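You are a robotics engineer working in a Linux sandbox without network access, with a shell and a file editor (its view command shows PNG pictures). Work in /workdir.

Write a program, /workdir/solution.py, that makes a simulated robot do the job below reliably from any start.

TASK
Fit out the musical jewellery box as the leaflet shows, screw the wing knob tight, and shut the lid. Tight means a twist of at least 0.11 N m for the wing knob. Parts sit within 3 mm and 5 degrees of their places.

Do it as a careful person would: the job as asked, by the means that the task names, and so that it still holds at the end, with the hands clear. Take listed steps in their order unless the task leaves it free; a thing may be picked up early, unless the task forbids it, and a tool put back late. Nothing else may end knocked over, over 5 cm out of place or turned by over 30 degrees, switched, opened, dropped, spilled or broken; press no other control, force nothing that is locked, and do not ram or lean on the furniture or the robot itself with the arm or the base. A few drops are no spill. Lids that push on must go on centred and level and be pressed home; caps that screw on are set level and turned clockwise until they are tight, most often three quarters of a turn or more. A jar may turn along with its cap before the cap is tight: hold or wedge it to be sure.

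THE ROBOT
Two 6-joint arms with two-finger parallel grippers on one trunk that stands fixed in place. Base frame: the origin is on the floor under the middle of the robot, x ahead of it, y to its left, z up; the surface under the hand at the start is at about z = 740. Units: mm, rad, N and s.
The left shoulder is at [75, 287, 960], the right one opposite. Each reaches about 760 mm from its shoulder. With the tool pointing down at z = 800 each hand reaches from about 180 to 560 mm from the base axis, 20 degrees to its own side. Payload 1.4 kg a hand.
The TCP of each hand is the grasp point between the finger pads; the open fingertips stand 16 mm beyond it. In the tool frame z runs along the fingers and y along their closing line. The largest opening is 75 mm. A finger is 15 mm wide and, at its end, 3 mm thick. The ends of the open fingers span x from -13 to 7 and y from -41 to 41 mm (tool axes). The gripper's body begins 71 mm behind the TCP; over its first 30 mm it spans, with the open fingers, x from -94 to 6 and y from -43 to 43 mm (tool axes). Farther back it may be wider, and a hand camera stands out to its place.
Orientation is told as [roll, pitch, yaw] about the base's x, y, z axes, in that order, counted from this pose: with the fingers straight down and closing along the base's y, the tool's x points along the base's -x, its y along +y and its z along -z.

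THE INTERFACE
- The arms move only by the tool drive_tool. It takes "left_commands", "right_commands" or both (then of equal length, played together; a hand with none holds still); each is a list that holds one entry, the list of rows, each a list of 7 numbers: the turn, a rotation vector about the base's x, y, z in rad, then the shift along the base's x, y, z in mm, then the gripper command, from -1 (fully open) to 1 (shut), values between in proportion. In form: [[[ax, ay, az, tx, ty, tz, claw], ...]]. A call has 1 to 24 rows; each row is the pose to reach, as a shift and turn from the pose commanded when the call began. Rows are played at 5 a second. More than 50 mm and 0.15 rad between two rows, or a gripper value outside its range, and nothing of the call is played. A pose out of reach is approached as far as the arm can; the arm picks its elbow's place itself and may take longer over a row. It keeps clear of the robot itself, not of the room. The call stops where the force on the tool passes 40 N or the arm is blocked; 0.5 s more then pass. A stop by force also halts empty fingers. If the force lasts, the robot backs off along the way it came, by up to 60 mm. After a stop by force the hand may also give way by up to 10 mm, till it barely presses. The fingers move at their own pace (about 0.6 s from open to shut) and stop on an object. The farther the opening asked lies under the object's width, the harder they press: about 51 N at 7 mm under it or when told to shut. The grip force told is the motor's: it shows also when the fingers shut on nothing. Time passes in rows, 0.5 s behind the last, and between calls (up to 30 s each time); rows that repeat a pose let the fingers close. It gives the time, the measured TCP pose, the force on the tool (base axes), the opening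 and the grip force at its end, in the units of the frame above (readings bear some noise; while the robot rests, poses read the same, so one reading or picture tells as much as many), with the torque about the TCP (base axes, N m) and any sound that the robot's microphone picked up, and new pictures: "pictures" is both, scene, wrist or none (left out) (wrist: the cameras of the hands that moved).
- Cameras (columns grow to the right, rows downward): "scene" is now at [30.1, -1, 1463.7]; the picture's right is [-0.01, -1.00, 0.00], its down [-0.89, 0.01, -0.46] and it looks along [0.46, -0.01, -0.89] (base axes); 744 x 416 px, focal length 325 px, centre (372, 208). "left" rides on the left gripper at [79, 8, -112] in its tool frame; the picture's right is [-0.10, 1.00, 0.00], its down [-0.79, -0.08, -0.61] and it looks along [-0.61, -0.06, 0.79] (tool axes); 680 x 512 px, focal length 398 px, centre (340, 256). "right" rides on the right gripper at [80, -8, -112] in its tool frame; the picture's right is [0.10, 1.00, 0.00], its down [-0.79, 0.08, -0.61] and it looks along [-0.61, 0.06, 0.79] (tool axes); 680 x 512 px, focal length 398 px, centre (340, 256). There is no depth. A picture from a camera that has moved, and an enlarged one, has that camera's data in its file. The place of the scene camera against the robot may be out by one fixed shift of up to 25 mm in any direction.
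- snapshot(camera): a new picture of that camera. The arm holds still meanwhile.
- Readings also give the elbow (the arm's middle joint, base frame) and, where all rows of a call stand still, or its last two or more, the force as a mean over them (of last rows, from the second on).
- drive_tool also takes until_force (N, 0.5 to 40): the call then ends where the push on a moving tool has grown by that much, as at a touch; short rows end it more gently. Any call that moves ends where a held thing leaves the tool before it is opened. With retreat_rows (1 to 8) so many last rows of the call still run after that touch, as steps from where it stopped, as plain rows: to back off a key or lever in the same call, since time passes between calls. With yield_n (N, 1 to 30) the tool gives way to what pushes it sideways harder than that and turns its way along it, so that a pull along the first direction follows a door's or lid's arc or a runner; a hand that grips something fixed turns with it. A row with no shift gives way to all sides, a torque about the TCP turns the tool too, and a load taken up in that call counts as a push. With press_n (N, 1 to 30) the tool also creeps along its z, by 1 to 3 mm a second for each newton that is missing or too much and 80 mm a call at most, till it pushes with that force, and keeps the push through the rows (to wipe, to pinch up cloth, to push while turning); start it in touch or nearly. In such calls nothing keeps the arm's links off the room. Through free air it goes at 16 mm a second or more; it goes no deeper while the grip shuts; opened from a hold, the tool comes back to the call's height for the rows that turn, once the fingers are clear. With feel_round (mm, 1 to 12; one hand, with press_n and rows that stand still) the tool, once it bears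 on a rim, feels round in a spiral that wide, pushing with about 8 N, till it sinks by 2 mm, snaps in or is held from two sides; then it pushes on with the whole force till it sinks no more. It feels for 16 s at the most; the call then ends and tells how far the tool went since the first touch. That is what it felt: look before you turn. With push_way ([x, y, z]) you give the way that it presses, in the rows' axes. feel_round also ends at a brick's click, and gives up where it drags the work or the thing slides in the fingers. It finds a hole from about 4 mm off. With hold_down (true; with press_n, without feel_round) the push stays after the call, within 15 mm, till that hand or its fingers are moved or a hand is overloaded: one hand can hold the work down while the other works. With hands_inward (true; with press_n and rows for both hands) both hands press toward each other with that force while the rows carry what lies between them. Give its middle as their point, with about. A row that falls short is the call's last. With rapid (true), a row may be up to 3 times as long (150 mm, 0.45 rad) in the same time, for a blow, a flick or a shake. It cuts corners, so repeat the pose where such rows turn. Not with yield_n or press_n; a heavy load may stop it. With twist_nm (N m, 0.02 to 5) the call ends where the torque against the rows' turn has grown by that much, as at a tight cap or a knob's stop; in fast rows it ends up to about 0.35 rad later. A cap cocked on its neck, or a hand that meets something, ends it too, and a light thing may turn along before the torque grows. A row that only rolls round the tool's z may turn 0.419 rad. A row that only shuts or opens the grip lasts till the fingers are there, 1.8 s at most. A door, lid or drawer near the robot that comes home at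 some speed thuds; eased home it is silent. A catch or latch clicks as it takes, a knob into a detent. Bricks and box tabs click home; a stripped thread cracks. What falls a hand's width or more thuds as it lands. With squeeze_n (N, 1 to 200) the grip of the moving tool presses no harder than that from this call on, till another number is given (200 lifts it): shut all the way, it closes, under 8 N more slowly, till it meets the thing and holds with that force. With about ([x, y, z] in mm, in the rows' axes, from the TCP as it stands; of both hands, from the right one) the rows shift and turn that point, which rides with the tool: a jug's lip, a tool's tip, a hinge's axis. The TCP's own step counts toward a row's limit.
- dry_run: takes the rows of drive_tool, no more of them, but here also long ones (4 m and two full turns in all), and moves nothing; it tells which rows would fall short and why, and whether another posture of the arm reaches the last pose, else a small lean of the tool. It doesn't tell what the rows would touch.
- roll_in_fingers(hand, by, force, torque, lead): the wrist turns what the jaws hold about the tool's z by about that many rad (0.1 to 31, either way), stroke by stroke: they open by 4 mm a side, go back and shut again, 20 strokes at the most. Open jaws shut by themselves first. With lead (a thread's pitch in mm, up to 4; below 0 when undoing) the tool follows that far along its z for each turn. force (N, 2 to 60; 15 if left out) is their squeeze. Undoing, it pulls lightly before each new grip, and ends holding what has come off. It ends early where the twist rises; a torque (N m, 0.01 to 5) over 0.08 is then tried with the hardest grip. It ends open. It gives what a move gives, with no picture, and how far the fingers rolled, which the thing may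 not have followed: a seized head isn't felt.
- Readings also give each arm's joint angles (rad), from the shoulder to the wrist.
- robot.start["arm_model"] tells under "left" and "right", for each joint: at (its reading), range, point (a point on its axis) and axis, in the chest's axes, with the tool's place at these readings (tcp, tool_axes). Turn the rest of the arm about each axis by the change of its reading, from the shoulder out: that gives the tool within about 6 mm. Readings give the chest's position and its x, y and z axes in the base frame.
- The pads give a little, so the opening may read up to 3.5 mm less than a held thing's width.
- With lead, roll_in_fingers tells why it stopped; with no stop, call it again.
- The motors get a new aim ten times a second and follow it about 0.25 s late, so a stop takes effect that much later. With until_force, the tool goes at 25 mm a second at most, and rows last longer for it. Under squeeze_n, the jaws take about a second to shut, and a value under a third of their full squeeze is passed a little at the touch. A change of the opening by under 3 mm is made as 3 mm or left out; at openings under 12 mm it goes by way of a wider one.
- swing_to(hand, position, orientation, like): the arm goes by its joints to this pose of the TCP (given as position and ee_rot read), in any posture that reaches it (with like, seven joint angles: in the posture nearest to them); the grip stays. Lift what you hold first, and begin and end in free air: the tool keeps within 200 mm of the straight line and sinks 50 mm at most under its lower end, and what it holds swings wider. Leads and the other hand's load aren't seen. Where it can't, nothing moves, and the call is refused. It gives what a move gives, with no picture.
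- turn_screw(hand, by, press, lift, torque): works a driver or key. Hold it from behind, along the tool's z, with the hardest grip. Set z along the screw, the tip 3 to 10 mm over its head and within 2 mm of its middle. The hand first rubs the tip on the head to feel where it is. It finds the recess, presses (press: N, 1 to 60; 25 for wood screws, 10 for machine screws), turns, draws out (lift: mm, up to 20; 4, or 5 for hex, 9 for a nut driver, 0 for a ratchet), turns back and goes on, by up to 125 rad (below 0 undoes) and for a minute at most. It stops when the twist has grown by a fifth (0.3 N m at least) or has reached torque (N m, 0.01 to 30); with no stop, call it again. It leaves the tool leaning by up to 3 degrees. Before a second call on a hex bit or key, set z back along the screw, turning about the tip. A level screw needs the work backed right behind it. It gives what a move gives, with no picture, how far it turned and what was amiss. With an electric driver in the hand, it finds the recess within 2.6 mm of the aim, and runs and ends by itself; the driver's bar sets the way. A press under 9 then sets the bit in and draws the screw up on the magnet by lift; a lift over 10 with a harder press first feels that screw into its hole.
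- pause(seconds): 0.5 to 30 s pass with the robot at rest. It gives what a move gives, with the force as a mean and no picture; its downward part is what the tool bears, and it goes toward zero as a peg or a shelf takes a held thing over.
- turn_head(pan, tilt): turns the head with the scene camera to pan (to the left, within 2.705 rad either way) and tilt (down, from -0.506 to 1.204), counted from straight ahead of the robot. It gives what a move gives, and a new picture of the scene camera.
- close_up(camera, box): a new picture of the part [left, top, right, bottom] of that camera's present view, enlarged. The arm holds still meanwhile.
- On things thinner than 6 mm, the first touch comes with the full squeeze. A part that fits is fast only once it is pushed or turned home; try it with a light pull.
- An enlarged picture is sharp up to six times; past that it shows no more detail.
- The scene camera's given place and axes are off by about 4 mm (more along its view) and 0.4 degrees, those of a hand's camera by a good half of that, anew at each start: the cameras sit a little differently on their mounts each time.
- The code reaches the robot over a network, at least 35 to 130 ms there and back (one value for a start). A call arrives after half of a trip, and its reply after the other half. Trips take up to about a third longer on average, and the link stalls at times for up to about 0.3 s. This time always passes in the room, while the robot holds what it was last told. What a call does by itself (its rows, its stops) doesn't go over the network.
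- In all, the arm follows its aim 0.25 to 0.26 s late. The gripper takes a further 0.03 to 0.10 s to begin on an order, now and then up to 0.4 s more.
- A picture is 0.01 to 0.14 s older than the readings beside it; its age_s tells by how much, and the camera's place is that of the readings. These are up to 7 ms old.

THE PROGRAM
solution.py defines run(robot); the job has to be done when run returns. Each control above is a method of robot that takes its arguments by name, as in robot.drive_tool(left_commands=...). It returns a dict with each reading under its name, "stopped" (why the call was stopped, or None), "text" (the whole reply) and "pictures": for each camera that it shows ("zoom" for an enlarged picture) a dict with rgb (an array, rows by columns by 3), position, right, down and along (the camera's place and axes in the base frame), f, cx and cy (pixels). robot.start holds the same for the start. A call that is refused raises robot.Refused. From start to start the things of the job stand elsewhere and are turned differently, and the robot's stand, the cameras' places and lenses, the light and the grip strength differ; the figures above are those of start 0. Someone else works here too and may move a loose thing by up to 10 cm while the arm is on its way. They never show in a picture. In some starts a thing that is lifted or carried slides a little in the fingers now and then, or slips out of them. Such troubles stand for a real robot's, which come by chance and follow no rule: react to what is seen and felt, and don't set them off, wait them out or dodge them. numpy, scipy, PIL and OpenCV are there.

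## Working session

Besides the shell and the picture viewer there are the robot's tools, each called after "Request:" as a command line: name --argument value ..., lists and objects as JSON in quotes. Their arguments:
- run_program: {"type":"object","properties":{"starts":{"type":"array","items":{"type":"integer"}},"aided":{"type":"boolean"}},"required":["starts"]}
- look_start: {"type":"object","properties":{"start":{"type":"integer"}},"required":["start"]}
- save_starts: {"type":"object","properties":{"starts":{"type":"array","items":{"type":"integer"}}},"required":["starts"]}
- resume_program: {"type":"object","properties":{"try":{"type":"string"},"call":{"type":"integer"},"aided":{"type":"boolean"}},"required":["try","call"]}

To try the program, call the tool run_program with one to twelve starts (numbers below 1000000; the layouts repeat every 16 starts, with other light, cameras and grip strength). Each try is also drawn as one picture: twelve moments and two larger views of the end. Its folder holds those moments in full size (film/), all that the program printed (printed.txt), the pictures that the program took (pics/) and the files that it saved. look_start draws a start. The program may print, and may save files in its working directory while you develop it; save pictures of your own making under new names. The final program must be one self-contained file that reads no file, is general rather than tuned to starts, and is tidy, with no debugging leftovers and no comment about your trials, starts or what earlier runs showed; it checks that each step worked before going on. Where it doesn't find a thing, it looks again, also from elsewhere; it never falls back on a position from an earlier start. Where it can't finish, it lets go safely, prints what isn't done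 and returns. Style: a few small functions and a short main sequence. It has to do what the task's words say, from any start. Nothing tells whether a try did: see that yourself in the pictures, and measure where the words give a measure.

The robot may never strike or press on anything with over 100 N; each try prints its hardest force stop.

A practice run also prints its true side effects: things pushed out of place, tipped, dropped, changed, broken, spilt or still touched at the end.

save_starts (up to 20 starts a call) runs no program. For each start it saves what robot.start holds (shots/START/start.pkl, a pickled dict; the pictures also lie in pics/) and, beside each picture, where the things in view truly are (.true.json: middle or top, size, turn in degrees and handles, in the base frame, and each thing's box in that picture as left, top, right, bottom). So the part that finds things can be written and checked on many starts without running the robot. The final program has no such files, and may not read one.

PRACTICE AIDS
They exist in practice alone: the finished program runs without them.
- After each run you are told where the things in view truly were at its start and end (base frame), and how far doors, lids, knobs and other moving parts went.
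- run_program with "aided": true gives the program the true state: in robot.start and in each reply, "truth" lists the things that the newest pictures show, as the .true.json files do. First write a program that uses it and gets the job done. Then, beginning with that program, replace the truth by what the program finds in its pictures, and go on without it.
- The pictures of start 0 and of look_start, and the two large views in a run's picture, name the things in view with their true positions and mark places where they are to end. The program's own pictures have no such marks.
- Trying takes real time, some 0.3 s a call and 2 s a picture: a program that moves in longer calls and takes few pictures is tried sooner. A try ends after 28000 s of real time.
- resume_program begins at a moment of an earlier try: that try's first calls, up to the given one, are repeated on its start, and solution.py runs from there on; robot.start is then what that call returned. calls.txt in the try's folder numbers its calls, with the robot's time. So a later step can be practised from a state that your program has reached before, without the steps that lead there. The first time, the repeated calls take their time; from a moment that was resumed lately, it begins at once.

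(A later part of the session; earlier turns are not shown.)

```bash
cd /workdir && cat src/j_moves.py
```

```text
# ---------------------------------------------------------------- choosing how to move a thing

@dataclass
class Hold:
    """A way for a hand to hold a thing at a place."""
    cost: float
    hand: Hand
    grasp: np.ndarray  # the tool's pose on the thing
    width: float
    place: np.ndarray = None
    gap: float = 0  # how far the fingers can open there
    rise: float = 0  # how far over the place the thing has to be let go
    askew: np.ndarray = None  # the tool's pose on the thing before that turns in between the closing fingers


def grasps(pinches, leans, shifts):
    """The poses of the tool for these pinches, each with the width between the pads."""
    return [(T @ move(shift, 0, -6 * abs(np.sin(lean))) @ turn('y', lean) @ turn('z', flip) @ move(z=-TIP), width)
            for (T, width), shift, lean, flip in product(pinches, shifts, np.radians(leans), (0, np.pi))]


def holds(bench, thing, place, choice, spares, margin, drop=0, skew=0):
    """The ways to hold the thing at a place, or up to drop over it, with the fingers opened by one of the spares.

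    skew turns the tool about the vertical. Ways like those that have failed cost more."""
    for hand, (grasp, width) in product(bench.hands, choice):
        T = nudge(place @ grasp @ move(z=TIP), np.array([0, 0, 0, 0, 0, skew])) @ move(z=-TIP)
        cost = effort(hand, T) if tilt(T) < 75 * DEG else np.inf
        itself = [] if hand.load else [(thing.kind.shape, raised(place, LIFT))]
        if cost < np.inf and clearance(raised(place @ grasp, LIFT), width + 3, itself) > 0.5:
            obstacles = bench.obstacles(hand, thing)
            cost += sum(3 / (1 + norm(between(T, M) * (0.01, 0.01, 0.01, 4, 4, 4)) ** 2) for h, M in thing.failures if h is hand)
            for rise, spare in product(np.arange(drop + 1), spares):
                gap = min(width + spare, 75)
                if (all(clearance(raised(T, rise), opening, obstacles) > margin for opening in (gap, width, (gap + width) / 2))
                        and clearance(raised(T, LIFT), gap, itself) > 1 and clearance(raised(T, LIFT), gap, obstacles[:2]) > 3):
                    yield Hold(cost + (rise / 10) ** 2 + 4 / spare + 4 * abs(skew), hand, grasp, width, place, gap, rise,
                               inv(place) @ T)
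                    break


def meeting(giver, taker):
    """The cost and the pose of a thing in the air that passes from one hold to the other."""
    if clearance(raised(taker.grasp, 2 * TABLE), taker.width + 16,
                 [(gripper(round(giver.width + 10)), raised(giver.grasp, 2 * TABLE))]) < 3.5:
        return np.inf, None
    left, right = (hold.grasp[:3, 2] for hold in sorted((giver, taker), key=lambda hold: hold.hand.side))
    level = np.eye(4)
    level[:3, :3] = Rotation.align_vectors([(0, 0, -1), (0, 1, 0)], [left + right, right - left])[0].as_matrix()
    poses = [flat(340, 0, yaw, TABLE + 160) @ turn('y', pitch) @ turn('x', lean) @ level
             for yaw, pitch, lean in product((0, -0.4, 0.4), (0, -0.4), (0, -0.3, 0.3))]
    costs = [sum(effort(hold.hand, T @ hold.grasp, (0,)) for hold in (giver, taker)) / 8 for T in poses]
    return min(costs), poses[np.argmin(costs)]


def cheapest(picks, puts, toll):
    """The cost of the best way from one of the picks to one of the puts, and that way: pick, meeting and put.

    toll is the cost of a change of hands."""
    best = np.inf, None
    for pick, put in sorted(product(picks, puts), key=lambda pair: pair[0].cost + pair[1].cost):
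        cost = pick.cost + put.cost
        if pick.hand is put.hand and pick.grasp is put.grasp and cost < best[0]:
            best = cost, (pick, None, put)
        elif pick.hand is not put.hand and cost + toll < best[0] and -0.85 < pick.grasp[:3, 2] @ put.grasp[:3, 2] < 0.3:
            awkward, T = meeting(pick, put)
            best = min(best, (cost + toll + awkward, (pick, T, put)), key=lambda item: item[0])
    return best


def seatings(bench, thing, seat, choice, margin):
    """The ways to hold a thing at its seat, from which it can be given its twist."""
    kind, puts = thing.kind, []
    for yaw in np.linspace(0, 2 * np.pi, 12 if kind.twist else 1 + kind.twofold, endpoint=False):
        for put in holds(bench, thing, bench.box.pose @ seat @ turn('z', yaw), choice, (16, 7), margin, kind.drop):
            twisted = [put.hand.solve(put.place @ turn('z', -kind.twist * share) @ put.grasp) for share in (0.5, 1)]
            sight = apply(put.place @ put.grasp, put.hand.mount[:3, 3]) - put.place[:3, 3]
            if min(map(leeway, twisted)) > 0.04:
                puts.append(replace(put, cost=3 * put.cost + bool(kind.twist) * (norm(sight[:2]) / sight[2]) ** 2))
    return sorted(puts, key=lambda put: put.cost)


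def stopovers(bench, thing, choice, puts, limit):
    """The ways to set a thing down on the table, from where it gets to one of the puts at a cost under limit."""
    kind = thing.kind
    easy = [put for hand in bench.hands for put in islice((put for put in puts if put.hand is hand), 4)]
    for (x, y), yaw in product(bench.spots(thing, 7 if kind.twist else 5), np.radians(range(0, 360, 30))):
        picks = holds(bench, thing, flat(x, y, yaw), [(put.grasp, put.width) for put in easy], (20,), 3)
        onward = cheapest(picks, easy, kind.tolls[1])[0] + 2 + 15 * kind.plank
        for stop in holds(bench, thing, flat(x, y, yaw), choice if onward < limit else [], (16, 8), 2, 4 * bool(bench.holding(thing))):
            yield replace(stop, cost=stop.cost / 2 + onward)


def way_for(bench, thing, seat):
    """The next move that brings the thing to its seat: straight there, or to a handier spot on the table first.

    Where there is none, it is a pick without a put."""
    kind, hand, best, anyhow = thing.kind, bench.holding(thing), (np.inf, None), []
    plain = grasps(kind.pinches, range(-50, 51, 10), [0])
    fine = grasps(kind.pinches + kind.odd_pinches + kind.stray_pinches * thing.fallen,
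                  range(-180, 180, 10) if thing.fallen else range(-70, 71, 5), {-kind.play, 0, kind.play})
    for choice, skews, spares in ((plain, [0], (32, 20, 13, 8)), (fine, [0], (32, 20, 13, 8)), (fine, (-0.5, -0.25, 0.25, 0.5), (24, 14))):
        picks = [Hold(0, hand, inv(hand.held), hand.width)] if hand else [
            pick for skew in skews for pick in holds(bench, thing, thing.pose, choice, spares, 0.8 if thing.holder is bench.box else 2.5, skew=skew)]
        taken, anyhow = list({id(pick.grasp): (pick.grasp, pick.width) for pick in picks}.values()), anyhow + picks
        puts = seatings(bench, thing, seat, choice + taken * bool(hand), -1 if hand and choice is fine else 0.5) if picks else []
        best = min(best, cheapest(picks, puts, kind.tolls[1]), key=lambda item: item[0])
        if puts and best[0] > puts[0].cost + 5 + 2 * bool(hand) + 15 * kind.plank:
            stops = stopovers(bench, thing, taken + plain * bool(kind.twist or thing.fallen), puts, best[0] - 1)
            best = min(best, cheapest(picks, list(stops), kind.tolls[0]), key=lambda item: item[0])
        note('way', kind.name, best[0], best[1] and [(h.hand.side, h.place is not None and round(tilt(h.place @ h.grasp) / DEG), h.width, h.gap, int(h.rise)) for h in best[1][::2]])
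        if best[0] < 16 + 8 * bool(kind.twist or thing.fallen) or hand and choice is fine:
            break
    if not anyhow:
        thing.mislay()
        raise Trouble(f'no hand can take the {kind.name}')
    return best[1] or (min(anyhow, key=lambda pick: pick.cost), None, None)


# ---------------------------------------------------------------- moving things

SPOTS = np.array(list(product(np.linspace(-4, 4, 33), repeat=2)))  # where an opening may lie, beside where it is seen


def feel_table(hand, T):
    """Where the tool at T comes near the table, touches that with the open fingers to mend the hand's height; true if so."""
    corners = np.vstack(fingers(hand.gap))
    tip = move(*corners[apply(T, corners)[:, 2].argmin()])
    over = (T @ tip)[2, 3] - TABLE
    if over < 6:
        hand.shift[2] -= np.clip(hand.peck(raised(T @ tip, -over), tip, 8) + 1.5, -8, 8)
        hand.dip(-11, tip)
    return over < 6


def take(bench, thing, hold):
    """Picks a thing up."""
    hand = hold.hand
    hand.grip(hold.gap)
    bench.reach(hand, thing.pose @ hold.askew)
    for height, seen, reach in ((50, thing.holder or thing, 25), (10, thing, 5)):
        hand.glide(raised(thing.pose @ hold.askew, height))
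        bench.sight(hand, seen, reach)
    if feel_table(hand, thing.pose @ hold.askew):
        bench.sight(hand, thing, 4)
    T = thing.pose @ hold.askew
    hand.glide(T, 5)
    hand.settle(T, 1.2)
    hand.seize(thing, hold)
    thing.holder = None
    hand.glide(raised(hand.pose, 12), 4)
    hand.glide(raised(T, LIFT))
    hand.check_load(hand.look())


def feel_for_foot(hand):
    """Brings the fingertips, nearly shut round the knob's wings, up against its foot, whose distance the camera can't tell."""
    ray = (0, 0, TIP) - hand.mount[:3, 3]
    for _ in range(4):
        hand.grip(7)
        if hand.gap < 9:
            break
        hand.grip(20)
        hand.glide(hand.pose @ move(*-6 * ray / norm(ray)), 2)
    before = hand.pose  # dev
    hand.glide(hand.pose @ move(*15 * ray / norm(ray)), 2)
    note('foot', _, (inv(before) @ hand.pose)[:3, 3])


def pass_over(bench, pick, meet, put):
    """Passes the load from one hand to the other."""
    giver, taker, thing = pick.hand, put.hand, pick.hand.load
    bench.park(taker)
    bench.go(giver, meet @ inv(giver.held))
    giver.check_load(giver.look())
    pose = giver.pose @ giver.held
    shape = joined((giver.form, move()), (Shape(fingers(giver.gap + 1, FINGER[:3]), 50), inv(giver.held)), step=1.5)
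    taker.grip(min(put.width + 16, 75))
    bench.go(taker, pose @ put.grasp @ move(z=-70))
    for back, reach in ((45, 15), (18, 4)):
        taker.glide(pose @ put.grasp @ move(z=-back), 6)
        T, support = locate(taker.anchored(taker.look()), shape, pose, reach * np.array([0.6, 0.6, 0.6, 0.002, 0.002, 0.002]), reach)
        note('pass', support, between(pose, T))
        pose = T
        if support < 0.22:
            raise Trouble(f'the {thing.kind.name} is not to be seen in the {giver.side} hand')
    taker.glide(pose @ put.grasp, 3)
    taker.settle(pose @ put.grasp, 1)
    if thing.kind.twist and put.width < 6:
        feel_for_foot(taker)
        put = replace(put, grasp=raised(put.grasp, -2))
    taker.seize(thing, replace(put, askew=put.grasp))
    giver.load = None
    giver.grip(min(pick.width + 12, 75))
    giver.glide(giver.pose @ move(z=-50), 6)
    bench.park(giver)
    taker.check_load(taker.look())


def let_go(hand, gap):
    """Opens the fingers and draws them up; fingers that are hemmed in give way and come up a little first."""
    hand.slacken()
    hand.load = None
    for _ in range(4):
        hand.grip(gap)
        if hand.gap > gap - 4:
            break
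        note('hemmed', hand.gap, gap)
        hand.grip(hand.gap - 5)
        hand.glide(raised(hand.pose, 7), 3)
    hand.glide(raised(hand.pose, 10), 4)
    hand.rise(40)


def set_down(bench, hold):
    """Sets the load down on the table."""
    hand, thing = hold.hand, hold.hand.load
    bench.reach(hand, hold.place @ inv(hand.held))
    hand.check_load(hand.look())
    hand.glide(raised(hold.place @ inv(hand.held), 14), 6)
    hand.peck(hold.place, hand.held, 8)
    T = hand.pose @ hand.held
    thing.pose, thing.fallen = flat(*T[:2, 3], heading(T)), thing.kind.plank
    let_go(hand, hold.gap)


def likeliest(misses, play):
    """The spot, beside where an opening with that play is seen, that is most worth a try after these misses.

    Each miss is a spot, with a hint of the way from there to the opening."""
    def hits(spots):
        return np.exp(-cdist(np.divide(spots, play), SPOTS / play) ** 3)

    odds = (1 + (SPOTS ** 2).sum(1)) ** -2
    for spot, hint in misses:
        odds *= (1 - 0.8 * hits([spot])[0]) * (1 + 0.6 * np.tanh((SPOTS - spot) @ hint))
    return np.r_[SPOTS[(hits(SPOTS) @ odds).argmax()], 0]


def landing(hand, rim, x, aim):
    """Where the point x of the load's foot has come to rest, against its place on the rim, and its drift on the way to its aim."""
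    point = hand.held @ move(x)
    spot, arc = (inv(rim @ move(x)) @ hand.pose @ point)[:3, 3], levers(hand.side, hand.q, point)[1, :3] @ rim[:3, :3]
    return spot, spot - aim - arc / arc[2] * (spot - aim)[2]


def enter(bench, hand, seat):
    """Pecks with the load at its opening till it is in; each miss shows which end has caught, how far aside and how high."""
    kind = hand.load.kind
    reach, play = kind.shape.high[0], (2.2, 0.65) if kind.plank else (1.1, 1.1)
    misses, mends = {end: [] for end in BOTH}, {end: np.zeros(3) for end in BOTH}
    for _ in range(16):
        bench.sight(hand, bench.box, 4)
        rim = raised(bench.box.pose @ seat, kind.entry)
        aims = {end: likeliest(misses[end], play) + mends[end] for end in BOTH}
        slope = (aims[1] - aims[-1]) / (2 * reach)
        note('aims', aims[1], aims[-1])
        height = hand.peck(rim @ move(*(aims[1] + aims[-1]) / 2) @ turn('z', slope[1]) @ turn('y', -slope[2]), hand.held, 7)
        x, y, _ = hand.reading('torque') @ rim[:3, :3]
        if height + 0.5 * hand.reading('contact_force')[2] + 25 * np.hypot(x, y) < -2.8:
            return
        bench.sight(hand, bench.box, 4)
        for end in [1 if y < 0 else -1] if kind.plank else BOTH:
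            spot, drift = landing(hand, raised(bench.box.pose @ seat, kind.entry), end * reach, aims[end])
            note('miss', end, spot, drift)
            misses[end].append((spot[:2], np.clip((3 * y, -3 * x), -1, 1) * (0.4 if kind.plank else 1)))
            mends[end] = np.r_[(0.4 * mends[end] - 0.6 * drift)[:2], np.clip(spot[2], -5, 5) * kind.plank]
        hand.dip(height - 10, hand.held)
    raise Trouble(f'the {kind.name} does not go in')


def find_stud(hand, rim, ray, misses):
    """Pecks with the knob, first beside the hole to learn its height along the camera's ray; true once it sinks onto the stud."""
    error = hand.peck(move(*4 * hand.pose[:2, 1]) @ rim, hand.held, 7)
    if abs(error) > 6:
        return False
    hand.held = hand.grasped = move(*ray * error / -(hand.pose[2, :3] @ ray)) @ hand.held
    mend = np.zeros(3)
    for _ in range(6):
        aim = likeliest(misses, (1.1, 1.1)) + mend
        if hand.peck(rim @ move(*aim), hand.held) < -1.1:
            return True
        spot, drift = landing(hand, rim, 0, aim)
        misses.append((spot[:2], (0, 0)))
        mend = 0.5 * (mend - drift)
    return False


def thread_on(bench, hand, seat, misses):
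    """Finds the stud with the knob and turns that as far as the arm allows; true if it has stayed on, else it is turned free."""
    def turning(angles):
        return list(takewhile(lambda q: leeway(q) > 0.04, (hand.solve(axis @ turn('z', a) @ inv(hand.held)) for a in np.radians(angles))))

    bench.sight(hand, bench.box, 4)
    rim, ray = raised(bench.box.pose @ seat, WING_KNOB.entry), hand.held[:3, 3] - hand.mount[:3, 3]
    found = find_stud(hand, rim, ray, misses)
    spy(bench, hand, 'in' if found else 'out')
    axis = flat(*(hand.pose @ hand.held)[:2, 3], heading(rim), rim[2, 3] - 2.5) if found else hand.pose @ hand.held
    path, free = turning(range(0, -181, -5)) * found, turning(range(0, 31, 5))
    if path:
        hand.follow(path, 2.5)
        bench.sight(hand, bench.box, 6)
        off = between(bench.box.pose @ seat, hand.pose @ hand.held)
        note('thread', 5 * len(path) - 5, off, hand.reading('contact_force'))
        spy(bench, hand, 'turned')
        if norm(np.cross(off[:3], hand.pose[:3, :3] @ ray)) < 3 * norm(ray):
            return True
    hand.follow(path[::-1] + free or [hand.q])
    hand.glide(raised(hand.pose, 11), 4)
    return False


def push_down(bench, hand, seat, rise):
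    """Takes the load, which is in its opening, down to that height over its seat, pushing if it sticks; false if it has caught."""
    for press in (0, 3):
        hand.glide(raised(bench.box.pose @ seat @ inv(hand.held), rise - 1), 3, press)
        note('down', press, between(bench.box.pose @ seat, hand.pose @ hand.held), hand.reading('torque'))
        if (hand.pose @ hand.held - bench.box.pose @ seat)[2, 3] < max(rise + 2.5, hand.load.kind.drop):
            break
    hand.slacken()
    bench.sight(hand, bench.box, 4)
    off = between(bench.box.pose @ seat, hand.pose @ hand.held)
    note('release', off)
    return off[2] < rise + 7 and norm(off[3:]) < 8 * DEG


def seat_in(bench, thing, seat, hand, grasp):
    """Takes note that a thing is at its seat, and of where to look at it from; a divider's tilt shows only from the side."""
    thing.holder, thing.slot, thing.pose, thing.fallen = bench.box, seat, bench.box.pose @ seat, False
    T = raised(thing.pose @ grasp, 65 if thing.kind.plank else 50)
    poses = [T @ turn('z', roll) @ move(30) for roll in (1.1, -1.1, 0.7, -0.7)] if thing.kind.plank else [T]
    thing.lookout = hand, inv(bench.box.pose) @ min(poses, key=lambda T: effort(hand, T, [0]))


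def adopt(bench, thing, seat):
    """Counts a thing that has fallen nearly into its seat as fitted, so that it is only pressed home."""
    for put in seatings(bench, thing, seat, grasps(thing.kind.pinches, range(-50, 51, 10), [0]), 0.5):
        off = between(put.place, thing.pose)
        if norm(off[:2]) < 5 and off[2] < 15 and norm(off[3:5]) < 20 * DEG and abs(off[5]) < 16 * DEG:
            return seat_in(bench, thing, inv(bench.box.pose) @ put.place, put.hand, put.grasp)


def bring_in(bench, hold):
    """Lowers the load into the box and lets it go there."""
    hand, thing, kind = hold.hand, hold.hand.load, hold.hand.load.kind
    seat, high, misses = inv(bench.box.pose) @ hold.place, max(kind.entry + 24, 46), []
    outward = np.sign(round(seat[0, 3] + BAY)) * (kind is RING_ROLL)  # an outer roll goes in free and then hugs its wall

    def tool(height):
        return raised(bench.box.pose @ seat @ inv(hand.held), height)

    bench.reach(hand, tool(0))
    hand.glide(tool(high))
    bench.sight(hand, bench.box, 15)
    hand.glide(tool(high - 8), 5)
    for _ in range(3):
        hand.glide(tool(kind.entry + 11), 5)
        if kind.twist and thread_on(bench, hand, seat, misses):
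            seat = flat(*seat[:2, 3], heading(inv(bench.box.pose) @ hand.pose @ hand.held), seat[2, 3])
            break
        if not kind.twist:
            enter(bench, hand, move(-2.5 * outward) @ seat)
            if push_down(bench, hand, move(2 * outward) @ seat, hold.rise):
                break
    else:
        raise Trouble(f'the {kind.name} does not go in')
    seat_in(bench, thing, seat, hand, inv(hand.held))
    let_go(hand, hold.gap)


def press_home(bench, thing, found):
    """Presses a part that sits askew down at its highest spot, and strokes it toward its seat."""
    hand, lookout = thing.lookout
    corners = thing.kind.shape.corners
    spots = [(*corners[:, :2].max(0) * 0.6 * signs, corners[:, 2].max()) for signs in product(BOTH, BOTH)]
    spot = max(spots, key=lambda spot: apply(found, spot)[2])
    top, home = apply(found, spot), apply(thing.pose, spot)
    T = bench.box.pose @ lookout
    T = move(*top - apply(T, (0, 0, TIP))) @ raised(T, 6 * np.sin(tilt(T)))
    stroke = (home - top) * (1.5, 1.5, 1)
    hand.grip(0, SOFT)
    hand.glide(raised(T, 12))
    hand.glide(raised(T, -3), 3)
    hand.glide(raised(hand.pose, -1), 3, 4)
    hand.glide(move(*stroke) @ T, 1.5, 4)
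    note('pressed', top - home, apply(hand.pose, (0, 0, TIP)) - home)
    hand.slacken()
    hand.glide(raised(hand.pose, 15), 4)
    hand.rise(25)
    hand.grip(60)


def secure(bench, thing):
    """Sees whether a part sits well in the box and presses it home if not; false if it has to be fetched anew."""
    (hand, lookout), corners = thing.lookout, thing.kind.shape.corners
    for count in range(4):
        if norm(between(hand.pose, bench.box.pose @ lookout) * (1, 1, 1, 80, 80, 80)) > 25:
            bench.park(bench.other(hand))
            bench.go(hand, bench.box.pose @ lookout)
        found, support = bench.inspect(hand, thing)
        proud = (apply(found, corners) - apply(thing.pose, corners))[:, 2].max()
        note('proud', proud)
        tell(bench, thing)
        if support > 0.35 and proud < thing.kind.proud * (1 + 0.25 * count):
            return True
        if support < 0.35 or count == 3 or thing.kind is WORKS or proud > 15 and thing.kind.plank:
            break
        press_home(bench, thing, found)
    thing.lose(thing.pose)
    return False


def put_aside(bench, hand):
    """Sets the load on the table, upright if it can be, else however it sits in the fingers."""
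    thing, ways = hand.load, []
    corners = np.vstack([apply(hand.held, thing.kind.shape.corners), gripper(round(hand.gap)).corners])
    for (x, y), yaw, (extra, tool) in product(bench.spots(thing, 8), np.radians(range(0, 360, 30)),
                                              ((0, inv(hand.held)), (30, turn('y', -0.2) @ DOWN))):
        T = flat(x, y, yaw) @ tool
        T = move(*(x, y) - (T @ hand.held)[:2, 3], TABLE + 1 - apply(T, corners)[:, 2].min()) @ T
        ways.append((extra + effort(hand, T) + 100 * (clearance(T, 75, bench.obstacles(hand)) < 3), T))
    if not ways:
        raise Trouble(f'there is no room for the {thing.kind.name}')
    T = min(ways, key=lambda way: way[0])[1]
    bench.reach(hand, T)
    hand.glide(raised(T, 14))
    hand.peck(raised(T @ hand.held, -1), hand.held, 8)
    thing.lose(hand.pose @ hand.held)
    let_go(hand, min(hand.width + 20, 75))


def fit(bench, kind, seat):
    """Brings a thing of this kind to its seat in the box."""
    pressed = False
    for _ in range(16):
        thing = bench.seated(kind, seat) or bench.fetchable(kind)
        if thing.holder is bench.box and thing.fallen and not pressed:
            adopt(bench, thing, seat)
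        if thing in bench.contents():
            if secure(bench, thing):
                return thing
            pressed = True
            continue
        pick, meet, put = way_for(bench, thing, seat)
        hold, failures = put if pick.hand.load else pick, thing.failures
        thing.failures += ((hold.hand, hold.place @ hold.askew),) if hold else ()  # till the move is through
        if not pick.hand.load:
            take(bench, thing, pick)
        elif put is None:
            put_aside(bench, pick.hand)
        elif meet is not None:
            pass_over(bench, pick, meet, put)
            if kind.tolls[1] == np.inf:
                set_down(bench, put)
        elif put.place[2, 3] < TABLE + 2:
            set_down(bench, put)
        else:
            bring_in(bench, put)
        thing.failures = failures
    raise Trouble(f'the {kind.name} does not get to its seat')
```

```bash
cd /workdir && cat src/e_kit.py src/f_hand.py src/g_find.py
```

```text
# ---------------------------------------------------------------- the job

def pinch(x, y, z, across, width, approach=move()):
    """Fingertips that come down to a point of a thing and close across its x or y on that width."""
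    return move(x, y, z) @ approach @ turn('z', np.pi / 2 * (across == 'x')) @ DOWN, width


def by_edges(x):
    """The pinches, that far from its middle, for a divider that lies flat."""
    return tuple(pinch(x * end, 1.3 * face, 13, 'y', 26, turn('x', face * np.pi / 2)) for end in BOTH for face in BOTH)


def by_faces(height):
    """The pinch for a block that lies on a side."""
    return (pinch(0, 0, height / 2, 'y', height, turn('x', np.pi / 2)),)


@dataclass(frozen=True, eq=False)
class Kind:
    """How a sort of thing looks and how it is handled."""
    name: str
    shape: Shape
    colour: str = ''
    patch: float = 0  # the width of its patch of that colour
    share: float = 0  # of its silhouette that has the colour, at least
    merit: float = 0.47  # of a fit that is believed, at least
    pinches: tuple = ()
    squeeze: float = 50
    play: float = 0  # how far a pinch may be shifted along the pads
    odd_pinches: tuple = ()  # for where the plain ones can't be had
    stray_pinches: tuple = ()  # for when it has fallen
    entry: float = 25.5  # the height over its seat at which it has to be in line
    drop: float = 0  # the greatest height over its seat at which it may be let go
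    proud: float = 4.5  # how far a corner may seem to stand up when it sits well
    twist: float = 0  # the turn that makes it fast on its seat
    tolls: tuple = (8, 8)  # the cost of a change of hands on the way to the table, and to its seat
    twofold: bool = False  # whether it looks the same after half a turn
    rests: tuple = (move(),)  # the ways in which it lies at the start
    plank: bool = False  # whether it is long and thin, and stands badly by itself


@dataclass(eq=False)
class Thing:
    kind: Kind
    pose: np.ndarray = None  # None while it isn't known
    holder: 'Thing' = None  # the rack or the box that it is in
    slot: np.ndarray = None  # its pose on the holder
    lookout: tuple = None  # a hand, and its pose on the box, for a look at the thing in there
    fallen: bool = False  # whether it may lie in any way
    glimpses: tuple = ()  # places where it may be, while it isn't known
    failures: tuple = ()  # hands, each with a pose at which its work on the thing went wrong

    def lose(self, spot):
        """Takes note that the thing lies in some way near that spot."""
        self.pose, self.holder, self.fallen, self.glimpses = None, None, True, (spot,)

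    def mislay(self):
        """Takes note that the thing isn't as it was thought to be."""
        if self.fallen and self.pose is not None:
            self.lose(self.pose)
        self.pose = None


SOFT = 5  # the squeeze for things that give
JEWEL_BOX = Kind('box', OPEN_BOX, 'walnut', 200, 0.3, 0.42)
LEAFLET_KIND = Kind('leaflet', LEAFLET)
DIVIDER_RACK = Kind('rack', RACK, 'wood', 110, 0.35)
PARTS_REST = Kind('rest', REST, 'wood', 60, 0.2, twofold=True)
LONG = Kind('long divider', LONG_DIVIDER, 'wood', 40, 0.4, 0.55, (pinch(0, 0, 12, 'y', 5.1),), play=14,
            stray_pinches=by_edges(70), twofold=True, plank=True)
SHORT = Kind('short divider', SHORT_DIVIDER, 'wood', 40, 0.4, 0.55, tuple(pinch(27 * s, 0, 12, 'y', 5.1) for s in BOTH),
             play=12, stray_pinches=by_edges(30), twofold=True, plank=True)
WORKS = Kind('movement', MOVEMENT, 'brass', 35, 0.12, 0.47, (pinch(0, 8, 14, 'x', 26),), entry=11,
             odd_pinches=tuple(pinch(0, 8, 14, 'x', 26, turn('z', yaw)) for yaw in (-0.6, -0.3, 0.3, 0.6)),
             stray_pinches=(pinch(0, 0, 12, 'y', 41),))
PLATE = Kind('cover', COVER, 'brass', 50, 0.4, 0.55, (pinch(0, 0, 1, 'x', 62),), 25, 8, entry=12, drop=6, proud=2.8,
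             rests=(move(z=14), move()), stray_pinches=(pinch(0, 0, 2.4, 'x', 62), pinch(0, 0, 2.4, 'y', 52.4),
                                                        *(pinch(22 * s, 0, 2.4, 'y', 4.8, turn('x', np.pi / 2)) for s in BOTH)))
BY_FOOT = [pinch(0, 0, 3, 'x', 12, turn('z', roll) @ move(y=10 * abs(roll) - 5) @ turn('x', -108 * DEG)) for roll in (0, -0.25, 0.25)]
WING_KNOB = Kind('wing knob', KNOB, 'steel', 25, 0.1, 0.43, (pinch(0, 0, 15.5, 'y', 4), BY_FOOT[0]), 30, odd_pinches=tuple(BY_FOOT[1:]),
                 entry=2.1, twist=80 * DEG, tolls=(14, np.inf), twofold=True, rests=(move(z=9.9) @ turn('x', 108 * DEG), move()))
RING_ROLL = Kind('ring roll', ROLL, 'burgundy', 30, 0.4, 0.56, (pinch(0, 0, 19, 'y', 53), pinch(0, 0, 12, 'x', 20.7)),
                 SOFT, stray_pinches=by_faces(31.5), drop=17, twofold=True)
CUSHION = Kind('pillow', PILLOW, 'cream', 50, 0.25, 0.6, (pinch(0, 0, 19, 'y', 49), pinch(0, 0, 19, 'x', 62)),
               SOFT, 18, stray_pinches=by_faces(34), drop=16, twofold=True)
EARRING_PAD = Kind('earring pad', PAD, 'black', 55, 0.5, 0.5, (pinch(0, 0, 19, 'y', 51.8), pinch(0, 0, 19, 'x', 62)),
                   SOFT, 18, stray_pinches=by_faces(29.2), drop=16, twofold=True)

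FLOOR, BAY = 6.2, 69.8  # the height of the box's floor, and how far out the middles of its end bays lie
SEATS = [(LONG, move(z=FLOOR)), *((SHORT, flat(35 * s, 0, np.pi / 2, FLOOR)) for s in BOTH), (WORKS, move(0, 29.5, FLOOR)),
         (PLATE, move(0, 29.5, 29.2)), (WING_KNOB, move(0, 37.5, 39.1)),
         *((RING_ROLL, move(x - BAY, -29.7, FLOOR)) for x in (-21.3, 21.3, 0)), (EARRING_PAD, move(BAY, -29.7, FLOOR)),
         *((CUSHION, move(BAY * s, 29.7, FLOOR)) for s in (-1, 1))]


def laden(thing, things):
    """The shape of a thing together with the dividers that are in it."""
    riders = [(t.kind.shape, t.slot) for t in things if t.holder is thing and t.kind.plank]
    return joined((thing.kind.shape, move()), *riders) if riders else thing.kind.shape


def kit():
    """The things on the table, the box first."""
    rack = Thing(DIVIDER_RACK)
    return [Thing(JEWEL_BOX), Thing(LEAFLET_KIND), rack,
            *(Thing(kind, holder=rack, slot=move(0, y, 8.05)) for kind, y in ((LONG, 45), (SHORT, 0), (SHORT, -45))),
            *map(Thing, (PARTS_REST, PLATE, WORKS, CUSHION, CUSHION, EARRING_PAD, *[RING_ROLL] * 3, WING_KNOB))]


class Trouble(Exception):
    """A step went wrong, and things may no longer be where they were."""


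class Link:
    """The robot, with its latest readings."""

    def __init__(self, robot):
        self.robot, self.state = robot, robot.start

    def call(self, name, **arguments):
        try:
            reply = getattr(self.robot, name)(**arguments)
        except self.robot.Refused as refusal:
            raise Trouble(f'{name} was refused: {refusal}')
        if 'left_position' in reply:
            self.state = reply
        return reply


class Hand:
    """One arm with its camera.

    The joints stick and give, so they are aimed past their goals. The tool lies off its readings; what
    the camera shows of that is kept as an offset of the wrist's joints and a shift."""

    def __init__(self, link, side):
        self.link, self.side = link, side
        self.aim, self.in_step, self.claw, self.learnt = self.read, True, -1.0, False
        self.offset, self.shift, self.jolt = np.zeros(6), np.zeros(3), np.array([JOLT, JOLT])
        self.mount = inv(self.read) @ View(link.state['pictures'][side]).pose
        self.load = self.held = None  # the thing in the fingers and its pose in the tool frame
        self.grasped, self.width = None, 0.0  # that pose as it was meant, and the width that is pinched

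    def reading(self, name):
        return self.link.state[f'{self.side}_{name}']

    @property
    def read(self):
        T = move(*self.reading('position'))
        T[:3, :3] = Rotation.from_euler('xyz', self.reading('ee_rot')).as_matrix()
        return T @ DOWN

    @property
    def q(self):
        return joints(self.side, self.read)

    @property
    def gap(self):
        return self.reading('finger_gap')

    @property
    def pose(self):
        return self.place(self.q)

    @property
    def form(self):
        """The shape of the load, which may be squashed between the fingers."""
        kind = self.load.kind
        return squashed(kind.shape, abs(self.held[1, :3]).argmax(), round(self.gap / self.width, 2) if kind.squeeze == SOFT else 1)

    def place(self, q):
        return move(*self.shift) @ forward(self.side, q + self.offset)

    def solve(self, T):
        return joints(self.side, move(*-self.shift) @ T) - self.offset

    def correct(self, T):
        """Takes note that the tool truly is at T."""
        q = self.q
        self.offset[3:] = np.array(wrist_angles(self.side, SIDE[self.side] * q[0], T)) - q[3:] - (q[1] + q[2], 0, 0)
        self.shift += T[:3, 3] - self.pose[:3, 3]

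    def resync(self):
        """After a move that was cut short, agrees with the robot again on the commanded pose; needs free air."""
        if not self.in_step:
            self.aim = self.read
            self.link.call('swing_to', hand=self.side, position=self.reading('position'), orientation=self.reading('ee_rot'))
            self.in_step = True

    def drive(self, poses, **options):
        """One call that takes the tool through these commanded poses."""
        rows = [[*np.roll(between(self.aim, T), 3).tolist(), self.claw] for T in poses]
        reply = self.link.call('drive_tool', **{f'{self.side}_commands': [rows]}, **options)
        fault = reply['stopped'] or next((reply[key] for key in reply if 'out of reach' in key), None)
        self.aim, self.in_step = (self.read, False) if fault else (poses[-1], self.in_step)
        gone = 'left the tool' in str(fault)
        if self.load and (gone or self.gap < 0.5 * self.width):
            thing, self.load = self.load, None
            thing.lose(self.pose @ self.held)
            raise Trouble(f'the {thing.kind.name} has slipped out')
        if fault and not gone:
            raise Trouble(f'a move was cut short: {fault}')

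    def play(self, aims):
        """Takes the arm through these aims for its joints."""
        poses = [off_stand(forward(self.side, np.clip(q, LOW + 0.005, HIGH - 0.005)), self.gap) for q in aims]
        while poses:
            rows = [self.aim]
            while poses and len(rows) < 25:
                d = between(rows[-1], poses[0])
                n = int(max(norm(d[:3]) / 48, norm(d[3:]) / 0.145)) + 1
                rows.append(nudge(rows[-1], d / n) if n > 1 else poses.pop(0))
            self.drive(rows[1:])

    def follow(self, path, press=0.0):
        """Follows a path of joint angles, aiming ahead by what friction holds back, and to press down with so many N."""
        path = np.array(path)
        if (path < LOW - 0.04).any() or (path > HIGH + 0.04).any():
            raise Trouble(f'the {self.side} hand does not reach there')
        ahead = path[np.minimum(np.arange(len(path)) + 2, len(path) - 1)] - np.vstack([self.q, path[:-1]])
        aims = path + 0.85 * SLACK * np.clip(ahead / 0.002, -1, 1) + [strain(self.side, q, (0, 0, -press)) for q in path]
        self.play([*aims, aims[-1]])

    def glide(self, T, step=10.0, press=0.0):
        """Goes to T along a straight line, at most step mm a row."""
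        start = self.pose
        d = between(start, T)
        n = int(max(norm(d[:3]) / step, norm(d[3:]) / (0.005 * step))) + 1
        self.follow([self.solve(nudge(start, d * (k + 1) / n)) for k in range(n)], press)

    def tap(self, error, point):
        """Moves a point of the tool by a few mm with one jerk, too short for a sticking joint to slip far."""
        q, weights = self.q, np.array([1, 1, 0.7, 45, 45, 80])
        effects = levers(self.side, q, point) * weights
        wanted = np.linalg.solve(effects @ effects.T + np.diag([10, 10, 90, 10, 10, 10]) ** 2, effects @ (error * weights))
        wanted *= min(1, 0.014 / (abs(wanted).max() + 1e-9))
        way = np.sign(wanted) * (abs(wanted) * np.linalg.norm(effects, axis=1) > 0.25)
        side = (way < 0).astype(int), np.arange(6)
        jerk = way * (self.jolt[side] + abs(wanted) / YIELD)
        while norm(between(self.aim, forward(self.side, q + jerk))[:3]) > 47.5 and jerk[1:3].any():
            jerk[1 + (abs(jerk[2]) > 0)] = 0
        self.play([q + jerk, q])
        self.jolt[side] += 0.55 * abs(np.sign(jerk)) * way * (q + wanted - self.q) / np.maximum(YIELD, 0.3)
        self.jolt = np.clip(self.jolt, JOLT - 0.016, JOLT + 0.014)

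    def settle(self, T, within, point=move(z=TIP), over=(0, 0)):
        """Taps a point of the tool to within so many mm of its place at T, or of the shoulder's arc at these heights over it."""
        for count in range(12):
            error, arc = between(self.pose @ point, T @ point), levers(self.side, self.q, point)[1]
            error += arc / arc[2] * np.clip(-error[2], *over)
            if norm(error * (1, 1, 0.4, 15, 15, 60)) < within * (1 + 0.04 * count):
                break
            self.tap(error, point)

    def dip(self, depth, point):
        """Lowers the tool by the shoulder alone; the other joints stick, so that it keeps to a known arc."""
        q = self.q
        swing = np.eye(6)[1] * (np.sign(depth) * SLACK[1] - depth / levers(self.side, q, point)[1, 2])
        self.play([q + share * swing for share in (0.4, 0.55, 0.7, 0.85, 1, 1)])

    def peck(self, place, point, over=5):
        """Lowers a point of the tool lightly through a place from over it; gives the height over there at which it comes to rest."""
        def height():
            return (self.pose @ point - place)[2, 3]

        if height() < over - 1:
            self.dip(height() - over - 3, point)
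        self.settle(place @ inv(point), 0.45, point, (over - 1, over + 6))
        before = between(place, self.pose @ point)  # dev
        self.dip(height() + np.clip(-levers(self.side, self.q, point)[1, 2] / 36, 8, 14), point)
        note('peck', before, between(place, self.pose @ point), self.reading('contact_force')[2], self.reading('torque'))
        return height()

    def rise(self, height, back=0):
        """Draws the tool back and up, and in or out as far as the arm needs for that."""
        ways = [move(*apply(turn('z', SIDE[self.side] * self.q[0]), (-inward, 0, share * height))) @ self.pose @ move(z=-share * back)
                for share in (1, 0.6, 0.3, 0) for inward in (0, 15, -15, 35, -35, 70)]
        self.glide(max(ways, key=lambda M: min(leeway(self.solve(M)), 0)), 8)

    def grip(self, gap, squeeze=200):
        """Sets the fingers and waits till they have come to rest."""
        self.claw = float(np.clip(1 - gap / 37.5, -1, 1))
        for _ in range(7):
            before = self.gap
            self.drive([self.aim], squeeze_n=squeeze)
            if abs(self.gap - gap) < 1.5 or abs(self.gap - before) < 0.4 and self.reading('finger_force') > 0.3 * min(squeeze, 20):
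                break

    def slacken(self):
        """Takes the strain off the joints."""
        self.play([self.q])

    def look(self):
        """A view from the camera, posed in the tool frame, with the fingers masked."""
        view = View(self.link.call('snapshot', camera=self.side)['pictures'][self.side])
        view.pose = self.mount
        view.mask = ~ndimage.maximum_filter(view.silhouette(Shape(fingers(self.gap + 3.5) + [RAIL], 50), np.eye(4)), 9)
        return view

    def anchored(self, view):
        """That view posed in the base frame, where the robot's stand may hide things."""
        view.pose, view.blockers = self.pose @ self.mount, [(STAND, move(*self.shift), 3)]
        return view

    def seize(self, thing, hold):
        self.slacken()
        self.grip(0, thing.kind.squeeze)
        note('seize', self.gap, hold.width)
        if not hold.width * (0.6 if thing.kind.squeeze == SOFT else 0.92) - 2.5 < self.gap < hold.width + 4:
            thing.mislay()
            raise Trouble(f'the fingers missed the {thing.kind.name}')
        self.load, self.held, self.grasped, self.width = thing, inv(hold.askew), inv(hold.grasp), hold.width

    def check_load(self, view):
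        """Sees how the load sits in the fingers; bare steel may not show against the table."""
        T, support = locate(view, self.form, self.grasped, (2, 0.5, 1.5, 0.012, 0.012 if self.load.kind.plank else 0.04, 0.02, 0.6), 6,
                            [np.zeros(6), between(self.grasped, self.held)])
        if support < 0.5:
            slid, better = locate(view, self.form, self.held, (6, 0.5, 5, 0.02, 0.15, 0.03, 0.6), 12,
                                  [(0, 0, 0, 0, angle, 0) for angle in (0, -0.2, 0.2)])
            note('slid', support, better, between(self.grasped, slid))
            if better > max(support + 0.12, 0.35):
                self.grasped, T, support = slid, slid, better
        note('held', support, between(self.grasped, T))
        if support > 0.25:
            self.held = T
        elif self.load.kind.colour != 'steel':
            raise Trouble(f'the {self.load.kind.name} has slipped')

    def calibrate(self, views):
        """Finds how the camera sits on its mount from views of the open fingers."""
        shape, spread = Shape(fingers(75, FINGER[:3]), 1.5, 170), (3, 3, 3, 0.01, 0.01, 0.01)
        for view in views:
            view.pose, view.mask = self.mount, np.ones_like(view.mask)
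            view.blockers = [(Shape([block(-70, 20, -70, 70, -60, -46)], 50), np.eye(4), 0)]
        guesses = [np.eye(4)] + [T for view in views for T in slide_onto(view, shape, np.eye(4), 6, grain=0.6, keep=2)]
        fits = [refine(views, shape, T, spread, (8, 6, 4, 3, 2, 2), np.eye(4)) for T in guesses]
        self.mount = inv(max(fits, key=lambda fit: fit[1])[0]) @ self.mount


# ---------------------------------------------------------------- finding things on the table

AREA = (130, 870, -700, 500)  # the part of the table that is searched: least and greatest x and y
SCALE = 1.25  # pixels to the mm in a plan


def plan_of(views, rise=0.0):
    """Joins views from one spot into a picture that looks straight down; unseen pixels are masked."""
    x0, x1, y0, y1 = AREA
    eye, size = views[0].eye + (0, 0, rise), (int((y1 - y0) * SCALE), int((x1 - x0) * SCALE))
    picture = dict(rgb=np.zeros((*size[::-1], 3), np.uint8), f=SCALE * (eye[2] - TABLE), position=eye,
                   cx=SCALE * (y1 - eye[1]), cy=SCALE * (x1 - eye[0]),
                   right=(0, -1, 0), down=(-1, 0, 0), along=(0, 0, -1))
    ground = View(picture).on_level(np.mgrid[:size[0], :size[1]].T, TABLE)
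    seen = np.zeros(len(ground), bool)
    for view in views:
        uv = view.project(ground - (0, 0, rise)).astype(np.float32)
        new = view.shows(ground - (0, 0, rise), 0) & ~seen
        warped = cv2.remap(view.rgb, uv.reshape(*size[::-1], 2), None, cv2.INTER_CUBIC)
        picture['rgb'].reshape(-1, 3)[new] = warped.reshape(-1, 3)[new]
        seen |= new
    plan = View(picture)
    plan.mask = seen.reshape(size[::-1])
    return plan


def hues(plan):
    """Masks of the pixels that have each colour of the kit, judged against the grey of the table around them."""
    light = plan.tone.mean(-1)
    slope = np.hypot(*np.gradient(cv2.GaussianBlur(light, (0, 0), 0.7)))
    detail = slope > max(0.02, 4.5 * np.median(slope[plan.mask]))
    plain = plan.mask & ~ndimage.maximum_filter(detail, 9) & (np.ptp(plan.tone, axis=2) < 0.3) & (light > 4.2)
    usual = np.median(plan.tone[plain], axis=0)
    plain &= abs(light - usual.mean()) < 0.35
    weight = cv2.blur(plain.astype(np.float32), (251, 251))[..., None] + 0.05
    d = plan.tone - usual - cv2.blur((plan.tone - usual) * plain[..., None], (251, 251)) / weight
    light, red, yellow = d.mean(-1), d[..., 0] - d[..., 1], d[..., 1] - d[..., 2]
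    found = dict(burgundy=(red > 0.45) & (yellow < 0.1), walnut=(red > 0.25) & (light < -0.25) & (yellow < 0.7),
                 cream=(light > 0.1) & (red < 0.13) & (yellow > 0.04) & (yellow < 0.3),
                 black=(light < -0.6) & (abs(red) < 0.2) & (abs(yellow) < 0.3),
                 brass=(yellow > np.clip(2 * red, 0.28, 0.65)) | ((light > 0.35) & (red > 0.06) & (yellow > 0.14)),
                 wood=(abs(light) < 0.6) & (red > 0.1) & (red < 0.35) & (yellow > 0.18) & (yellow < 0.6),
                 bare=plain, steel=detail & ndimage.minimum_filter((abs(red) < 0.12) & (abs(yellow) < 0.15), 9))
    return {name: mask & plan.mask for name, mask in found.items()}


def seeds(mask, width, share, count):
    """The middles of the patches, about that many mm wide, that hold at least that share of the mask."""
    size = int(width * SCALE / 3)
    dense = cv2.resize(mask.astype(np.float32), None, fx=1 / 3, fy=1 / 3, interpolation=cv2.INTER_AREA)
    dense = cv2.GaussianBlur(dense, (0, 0), size / 3)
    peaks = np.argwhere((dense == ndimage.maximum_filter(dense, size)) & (dense > 0.6 * share))
    return [3 * p[::-1] + 1 for p in sorted(peaks, key=lambda p: -dense[tuple(p)])[:count]]


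def sightings(plan, colour, kind, shape, rests, doubt=2.0):
    """The poses in which the plan shows this shape, best first, each with its merit; doubt is that of the height."""
    found = []
    for rest in rests:
        corners = apply(rest, shape.corners)
        middle = (corners.min(0) + corners.max(0)) / 2
        lying = move(*-middle[:2]) @ rest
        centred = Shape([apply(lying, s) for s in shape.solids], max(1.0, shape.radius / 25), shape.crease)
        grain = max(0.9, centred.radius / 28)
        turns = np.arange(0, 180 if kind.twofold and rest[2, 2] > 0.9 else 360, 2.2 * grain / centred.radius / DEG) * DEG
        reaches = (round(2.5 * grain + 2), round(1.5 * grain + 2), round(grain + 2), 3, 2)
        for pixel in seeds(colour, kind.patch, kind.share, int(3 + 300 / kind.patch)):
            x, y, _ = plan.on_level(pixel, TABLE + middle[2])[0]
            fits = [refine([plan], centred, T, (8, 8, doubt, 0.01, 0.01, 0.1), reaches)[:2]
                    for T in slide_onto(plan, centred, flat(x, y, 0), 0.6 * max(centred.radius, kind.patch), turns,
                                        grain, 5)]
            for T, support in sorted(fits, key=lambda fit: -fit[1])[:1]:
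                shown = len(outline(plan, centred, T)[0]) / len(centred.edges(apply(inv(T), plan.eye)))
                inside = plan.silhouette(centred, T) & plan.mask
                if shown > 0.35 and colour[inside].mean() > kind.share:
                    found.append((support * shown ** 0.2, flat(*T[:2, 3], heading(T), T[2, 3]) @ lying))
    return sorted(found, key=lambda item: -item[0])


def leaflet_behind(plan, box):
    """The pose of the leaflet's foot, which stands across the table beyond the box."""
    foot, x = Shape([LEAFLET.corners * (1, 0.3, 0.3)], step=5), apply(box, OPEN_BOX.corners)[:, 0].max()
    guesses = slide_onto(plan, foot, flat(x + 50, box[1, 3], 0), 150, np.arange(-105, -74, 2.5) * DEG, 4, 20)
    fits = [refine([plan], foot, T, (8, 8, 1, 0.003, 0.003, 0.1))[:2] for T in guesses if T[0, 3] > x - 10]
    return max(fits, key=lambda fit: fit[1], default=[flat(x + 20, box[1, 3], -np.pi / 2)])[0]


def scene_views(link):
    """Enlarged views from the head that tile the table."""
    whole = View(link.call('turn_head', pan=0, tilt=1.0)['pictures']['scene'])
    uv = whole.project(np.array([(x, y, TABLE) for x in (AREA[0] + 40, AREA[1]) for y in AREA[2:]]))
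    low, high = np.maximum(uv.min(0), 0), np.minimum(uv.max(0), whole.size)
    counts = np.ceil((high - low) / (whole.size * whole.f / 1200 - 2)).astype(int)
    cell = ((high - low) / counts / whole.size).max() * whole.size + 2
    corners = product(*(np.linspace(a, b, n) for a, b, n in zip(low, high - cell, counts)))
    return [View(link.call('close_up', camera='scene', box=[*corner, *(corner + cell)])['pictures']['zoom'])
            for corner in corners]


def head_view(link, points):
    """An enlarged view from the head that takes in these points."""
    whole = View(link.call('turn_head', pan=0, tilt=1.0)['pictures']['scene'])
    uv = whole.project(points)
    cell = min(1, ((np.ptp(uv, axis=0) + 40) / whole.size).max()) * whole.size
    corner = np.clip((uv.min(0) + uv.max(0) - cell) / 2, 0, whole.size - cell)
    return View(link.call('close_up', camera='scene', box=[*corner, *(corner + cell)])['pictures']['zoom'])


def scene_plan(views, rise):
    """The plan of the table from the head's views, raised by that much, without the robot's dark stand."""
    plan = plan_of(views, rise)
    dark = (plan.tone[:, int(150 * SCALE):int(850 * SCALE)].mean(-1) < 4.3).mean(1) > 0.8
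    dark[:int((AREA[1] - 270) * SCALE)] = False
    if dark.any():
        plan.mask[dark.argmax() - 3:, :int((AREA[3] + 510) * SCALE)] = False
    return plan


def ways_to_lie(shape):
    """The poses of a shape on each face of its convex hull, but its top, that it can come to rest on."""
    hull, rests = ConvexHull(shape.corners), []
    faces, numbers = np.unique(hull.equations.round(3), axis=0, return_inverse=True)
    a, b, c = shape.corners[hull.simplices].swapaxes(0, 1)
    areas = np.bincount(numbers, np.linalg.norm(np.cross(b - a, c - a), axis=1))
    for face in faces[(areas > 0.3 * areas.max()) & (faces[:, 2] < 0.5)]:
        rests.append(move(z=-face[3]))
        rests[-1][:3, :3] = Rotation.align_vectors([0, 0, -1], face[:3])[0].as_matrix()
    return rests


def stray(plan, views, kind, spot):
    """The merit and the pose of the best fit of a thing that lies anyhow in or on the box, near a spot."""
    def merit(T, support):
        inside = plan.silhouette(shape, T)
        shown = min(len(outline(view, shape, T)[0]) / len(shape.edges(apply(inv(T), view.eye))) for view in views)
        return support * shown ** 0.3 * (0.5 + 0.5 * min(1, colour[inside].sum() / (kind.share * inside.sum() + 1)))

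    shape, colour, spread, guesses = kind.shape, hues(plan)[kind.colour], (8, 8, 8, 0.3, 0.3, 0.2), []
    coarse = Shape(shape.solids, max(1.0, shape.radius / 25), shape.crease)
    grain = max(1.2, shape.radius / 28)
    for rest in (move(), *(rest for rest in ways_to_lie(shape) if rest[2, 2] < 0.9)):
        corners = apply(rest, shape.corners)
        half, centred = np.ptp(corners, axis=0) / 2, move(*-(corners.min(0) + corners.max(0)) / 2) @ rest
        tips = [(19, turn(axis, s * min(0.5, 13 / half[k]))) for k, axis in enumerate('yx') for s in BOTH]
        for height, tip in [(FLOOR, move()), (32.2, move()), *tips]:
            posed = Shape([apply(tip @ centred, solid) for solid in coarse.solids], coarse.step, coarse.crease)
            turns = np.arange(0, 2 * np.pi, 2.2 * grain / posed.radius)
            guesses += [T @ tip @ centred for T in slide_onto(plan, posed, flat(*spot[:2, 3], 0, TABLE + height + half[2]), 55, turns, grain, 4)]
    fits = sorted((refine(views[:1], shape, T, spread, (10, 6, 4, 3))[:2] for T in guesses), key=lambda fit: -merit(*fit))
    along = [move(*(views[0].eye - T[:3, 3]) * share) @ T for T, _ in fits[:12] for share in np.linspace(-0.09, 0.09, 7)]
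    fits = [refine(views, shape, T, spread, (9, 6, 4, 3, 2, 2))[:2] for T in along]
    return max(((merit(*fit), fit[0]) for fit in fits), key=lambda fit: fit[0], default=(0, None))


def borne(T, things):
    """Whether the cover at T is as high as it has to be there: on the pegs of the rest, or else on the table."""
    return all((abs(apply(inv(rest.pose), T[:3, 3])[:2]) < (65, 30)).all() == (T[2, 3] > TABLE + 9)
               for rest in things if rest.kind is PARTS_REST and rest.pose is not None)


def find(plan, things):
    """Gives a pose to each thing without one that the plan shows; holders come before what lies on them."""
    colours, taken = hues(plan), np.zeros(plan.mask.shape, bool)
    for thing in sorted(things, key=lambda thing: (thing.pose is None, thing.fallen)):
        kind = thing.kind
        if thing.pose is None and thing.holder and thing.holder.pose is not None:
            thing.pose = thing.holder.pose @ thing.slot
        if thing.pose is None and kind is LEAFLET_KIND and things[0].pose is not None:
            thing.pose = leaflet_behind(plan, things[0].pose)
        if thing.pose is None and not thing.holder and kind.colour:
            shape = laden(thing, things)
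            rests = [*kind.rests, *(ways_to_lie(shape) if thing.fallen else [])]
            found = sightings(plan, colours[kind.colour] & ~taken, kind, shape, rests)
            thing.pose = next((T for merit, T in found if merit > kind.merit and (kind is not PLATE or borne(T, things))), None)
            for merit, T in found[:3]:
                if merit > 0.6 * kind.merit and all(norm((T - M)[:2, 3]) > 30 for M in thing.glimpses):
                    thing.glimpses += (T,)
        if thing.pose is not None and kind is not PARTS_REST:
            taken |= ndimage.maximum_filter(plan.silhouette(kind.shape, thing.pose), 5 if kind.colour == 'wood' else 11)
    return colours['bare'] | taken


def known_ground(plan, known, things):
    """Points of the table, among the things on it, with nothing unknown around them."""
    room = ndimage.distance_transform_edt(ndimage.binary_closing(known, iterations=8)) / SCALE
    points = np.array(list(product(range(260, 520, 20), range(-460, 420, 20))), float)
    hull = ConvexHull(np.vstack([apply(thing.pose, thing.kind.shape.corners)[:, :2] for thing in things])).equations
    col, row = plan.project(np.c_[points, np.full(len(points), TABLE)]).astype(int).T
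    return points[(room[row, col] > 45) & ((points @ hull[:, :2].T + hull[:, 2]).max(1) < -15)]
```

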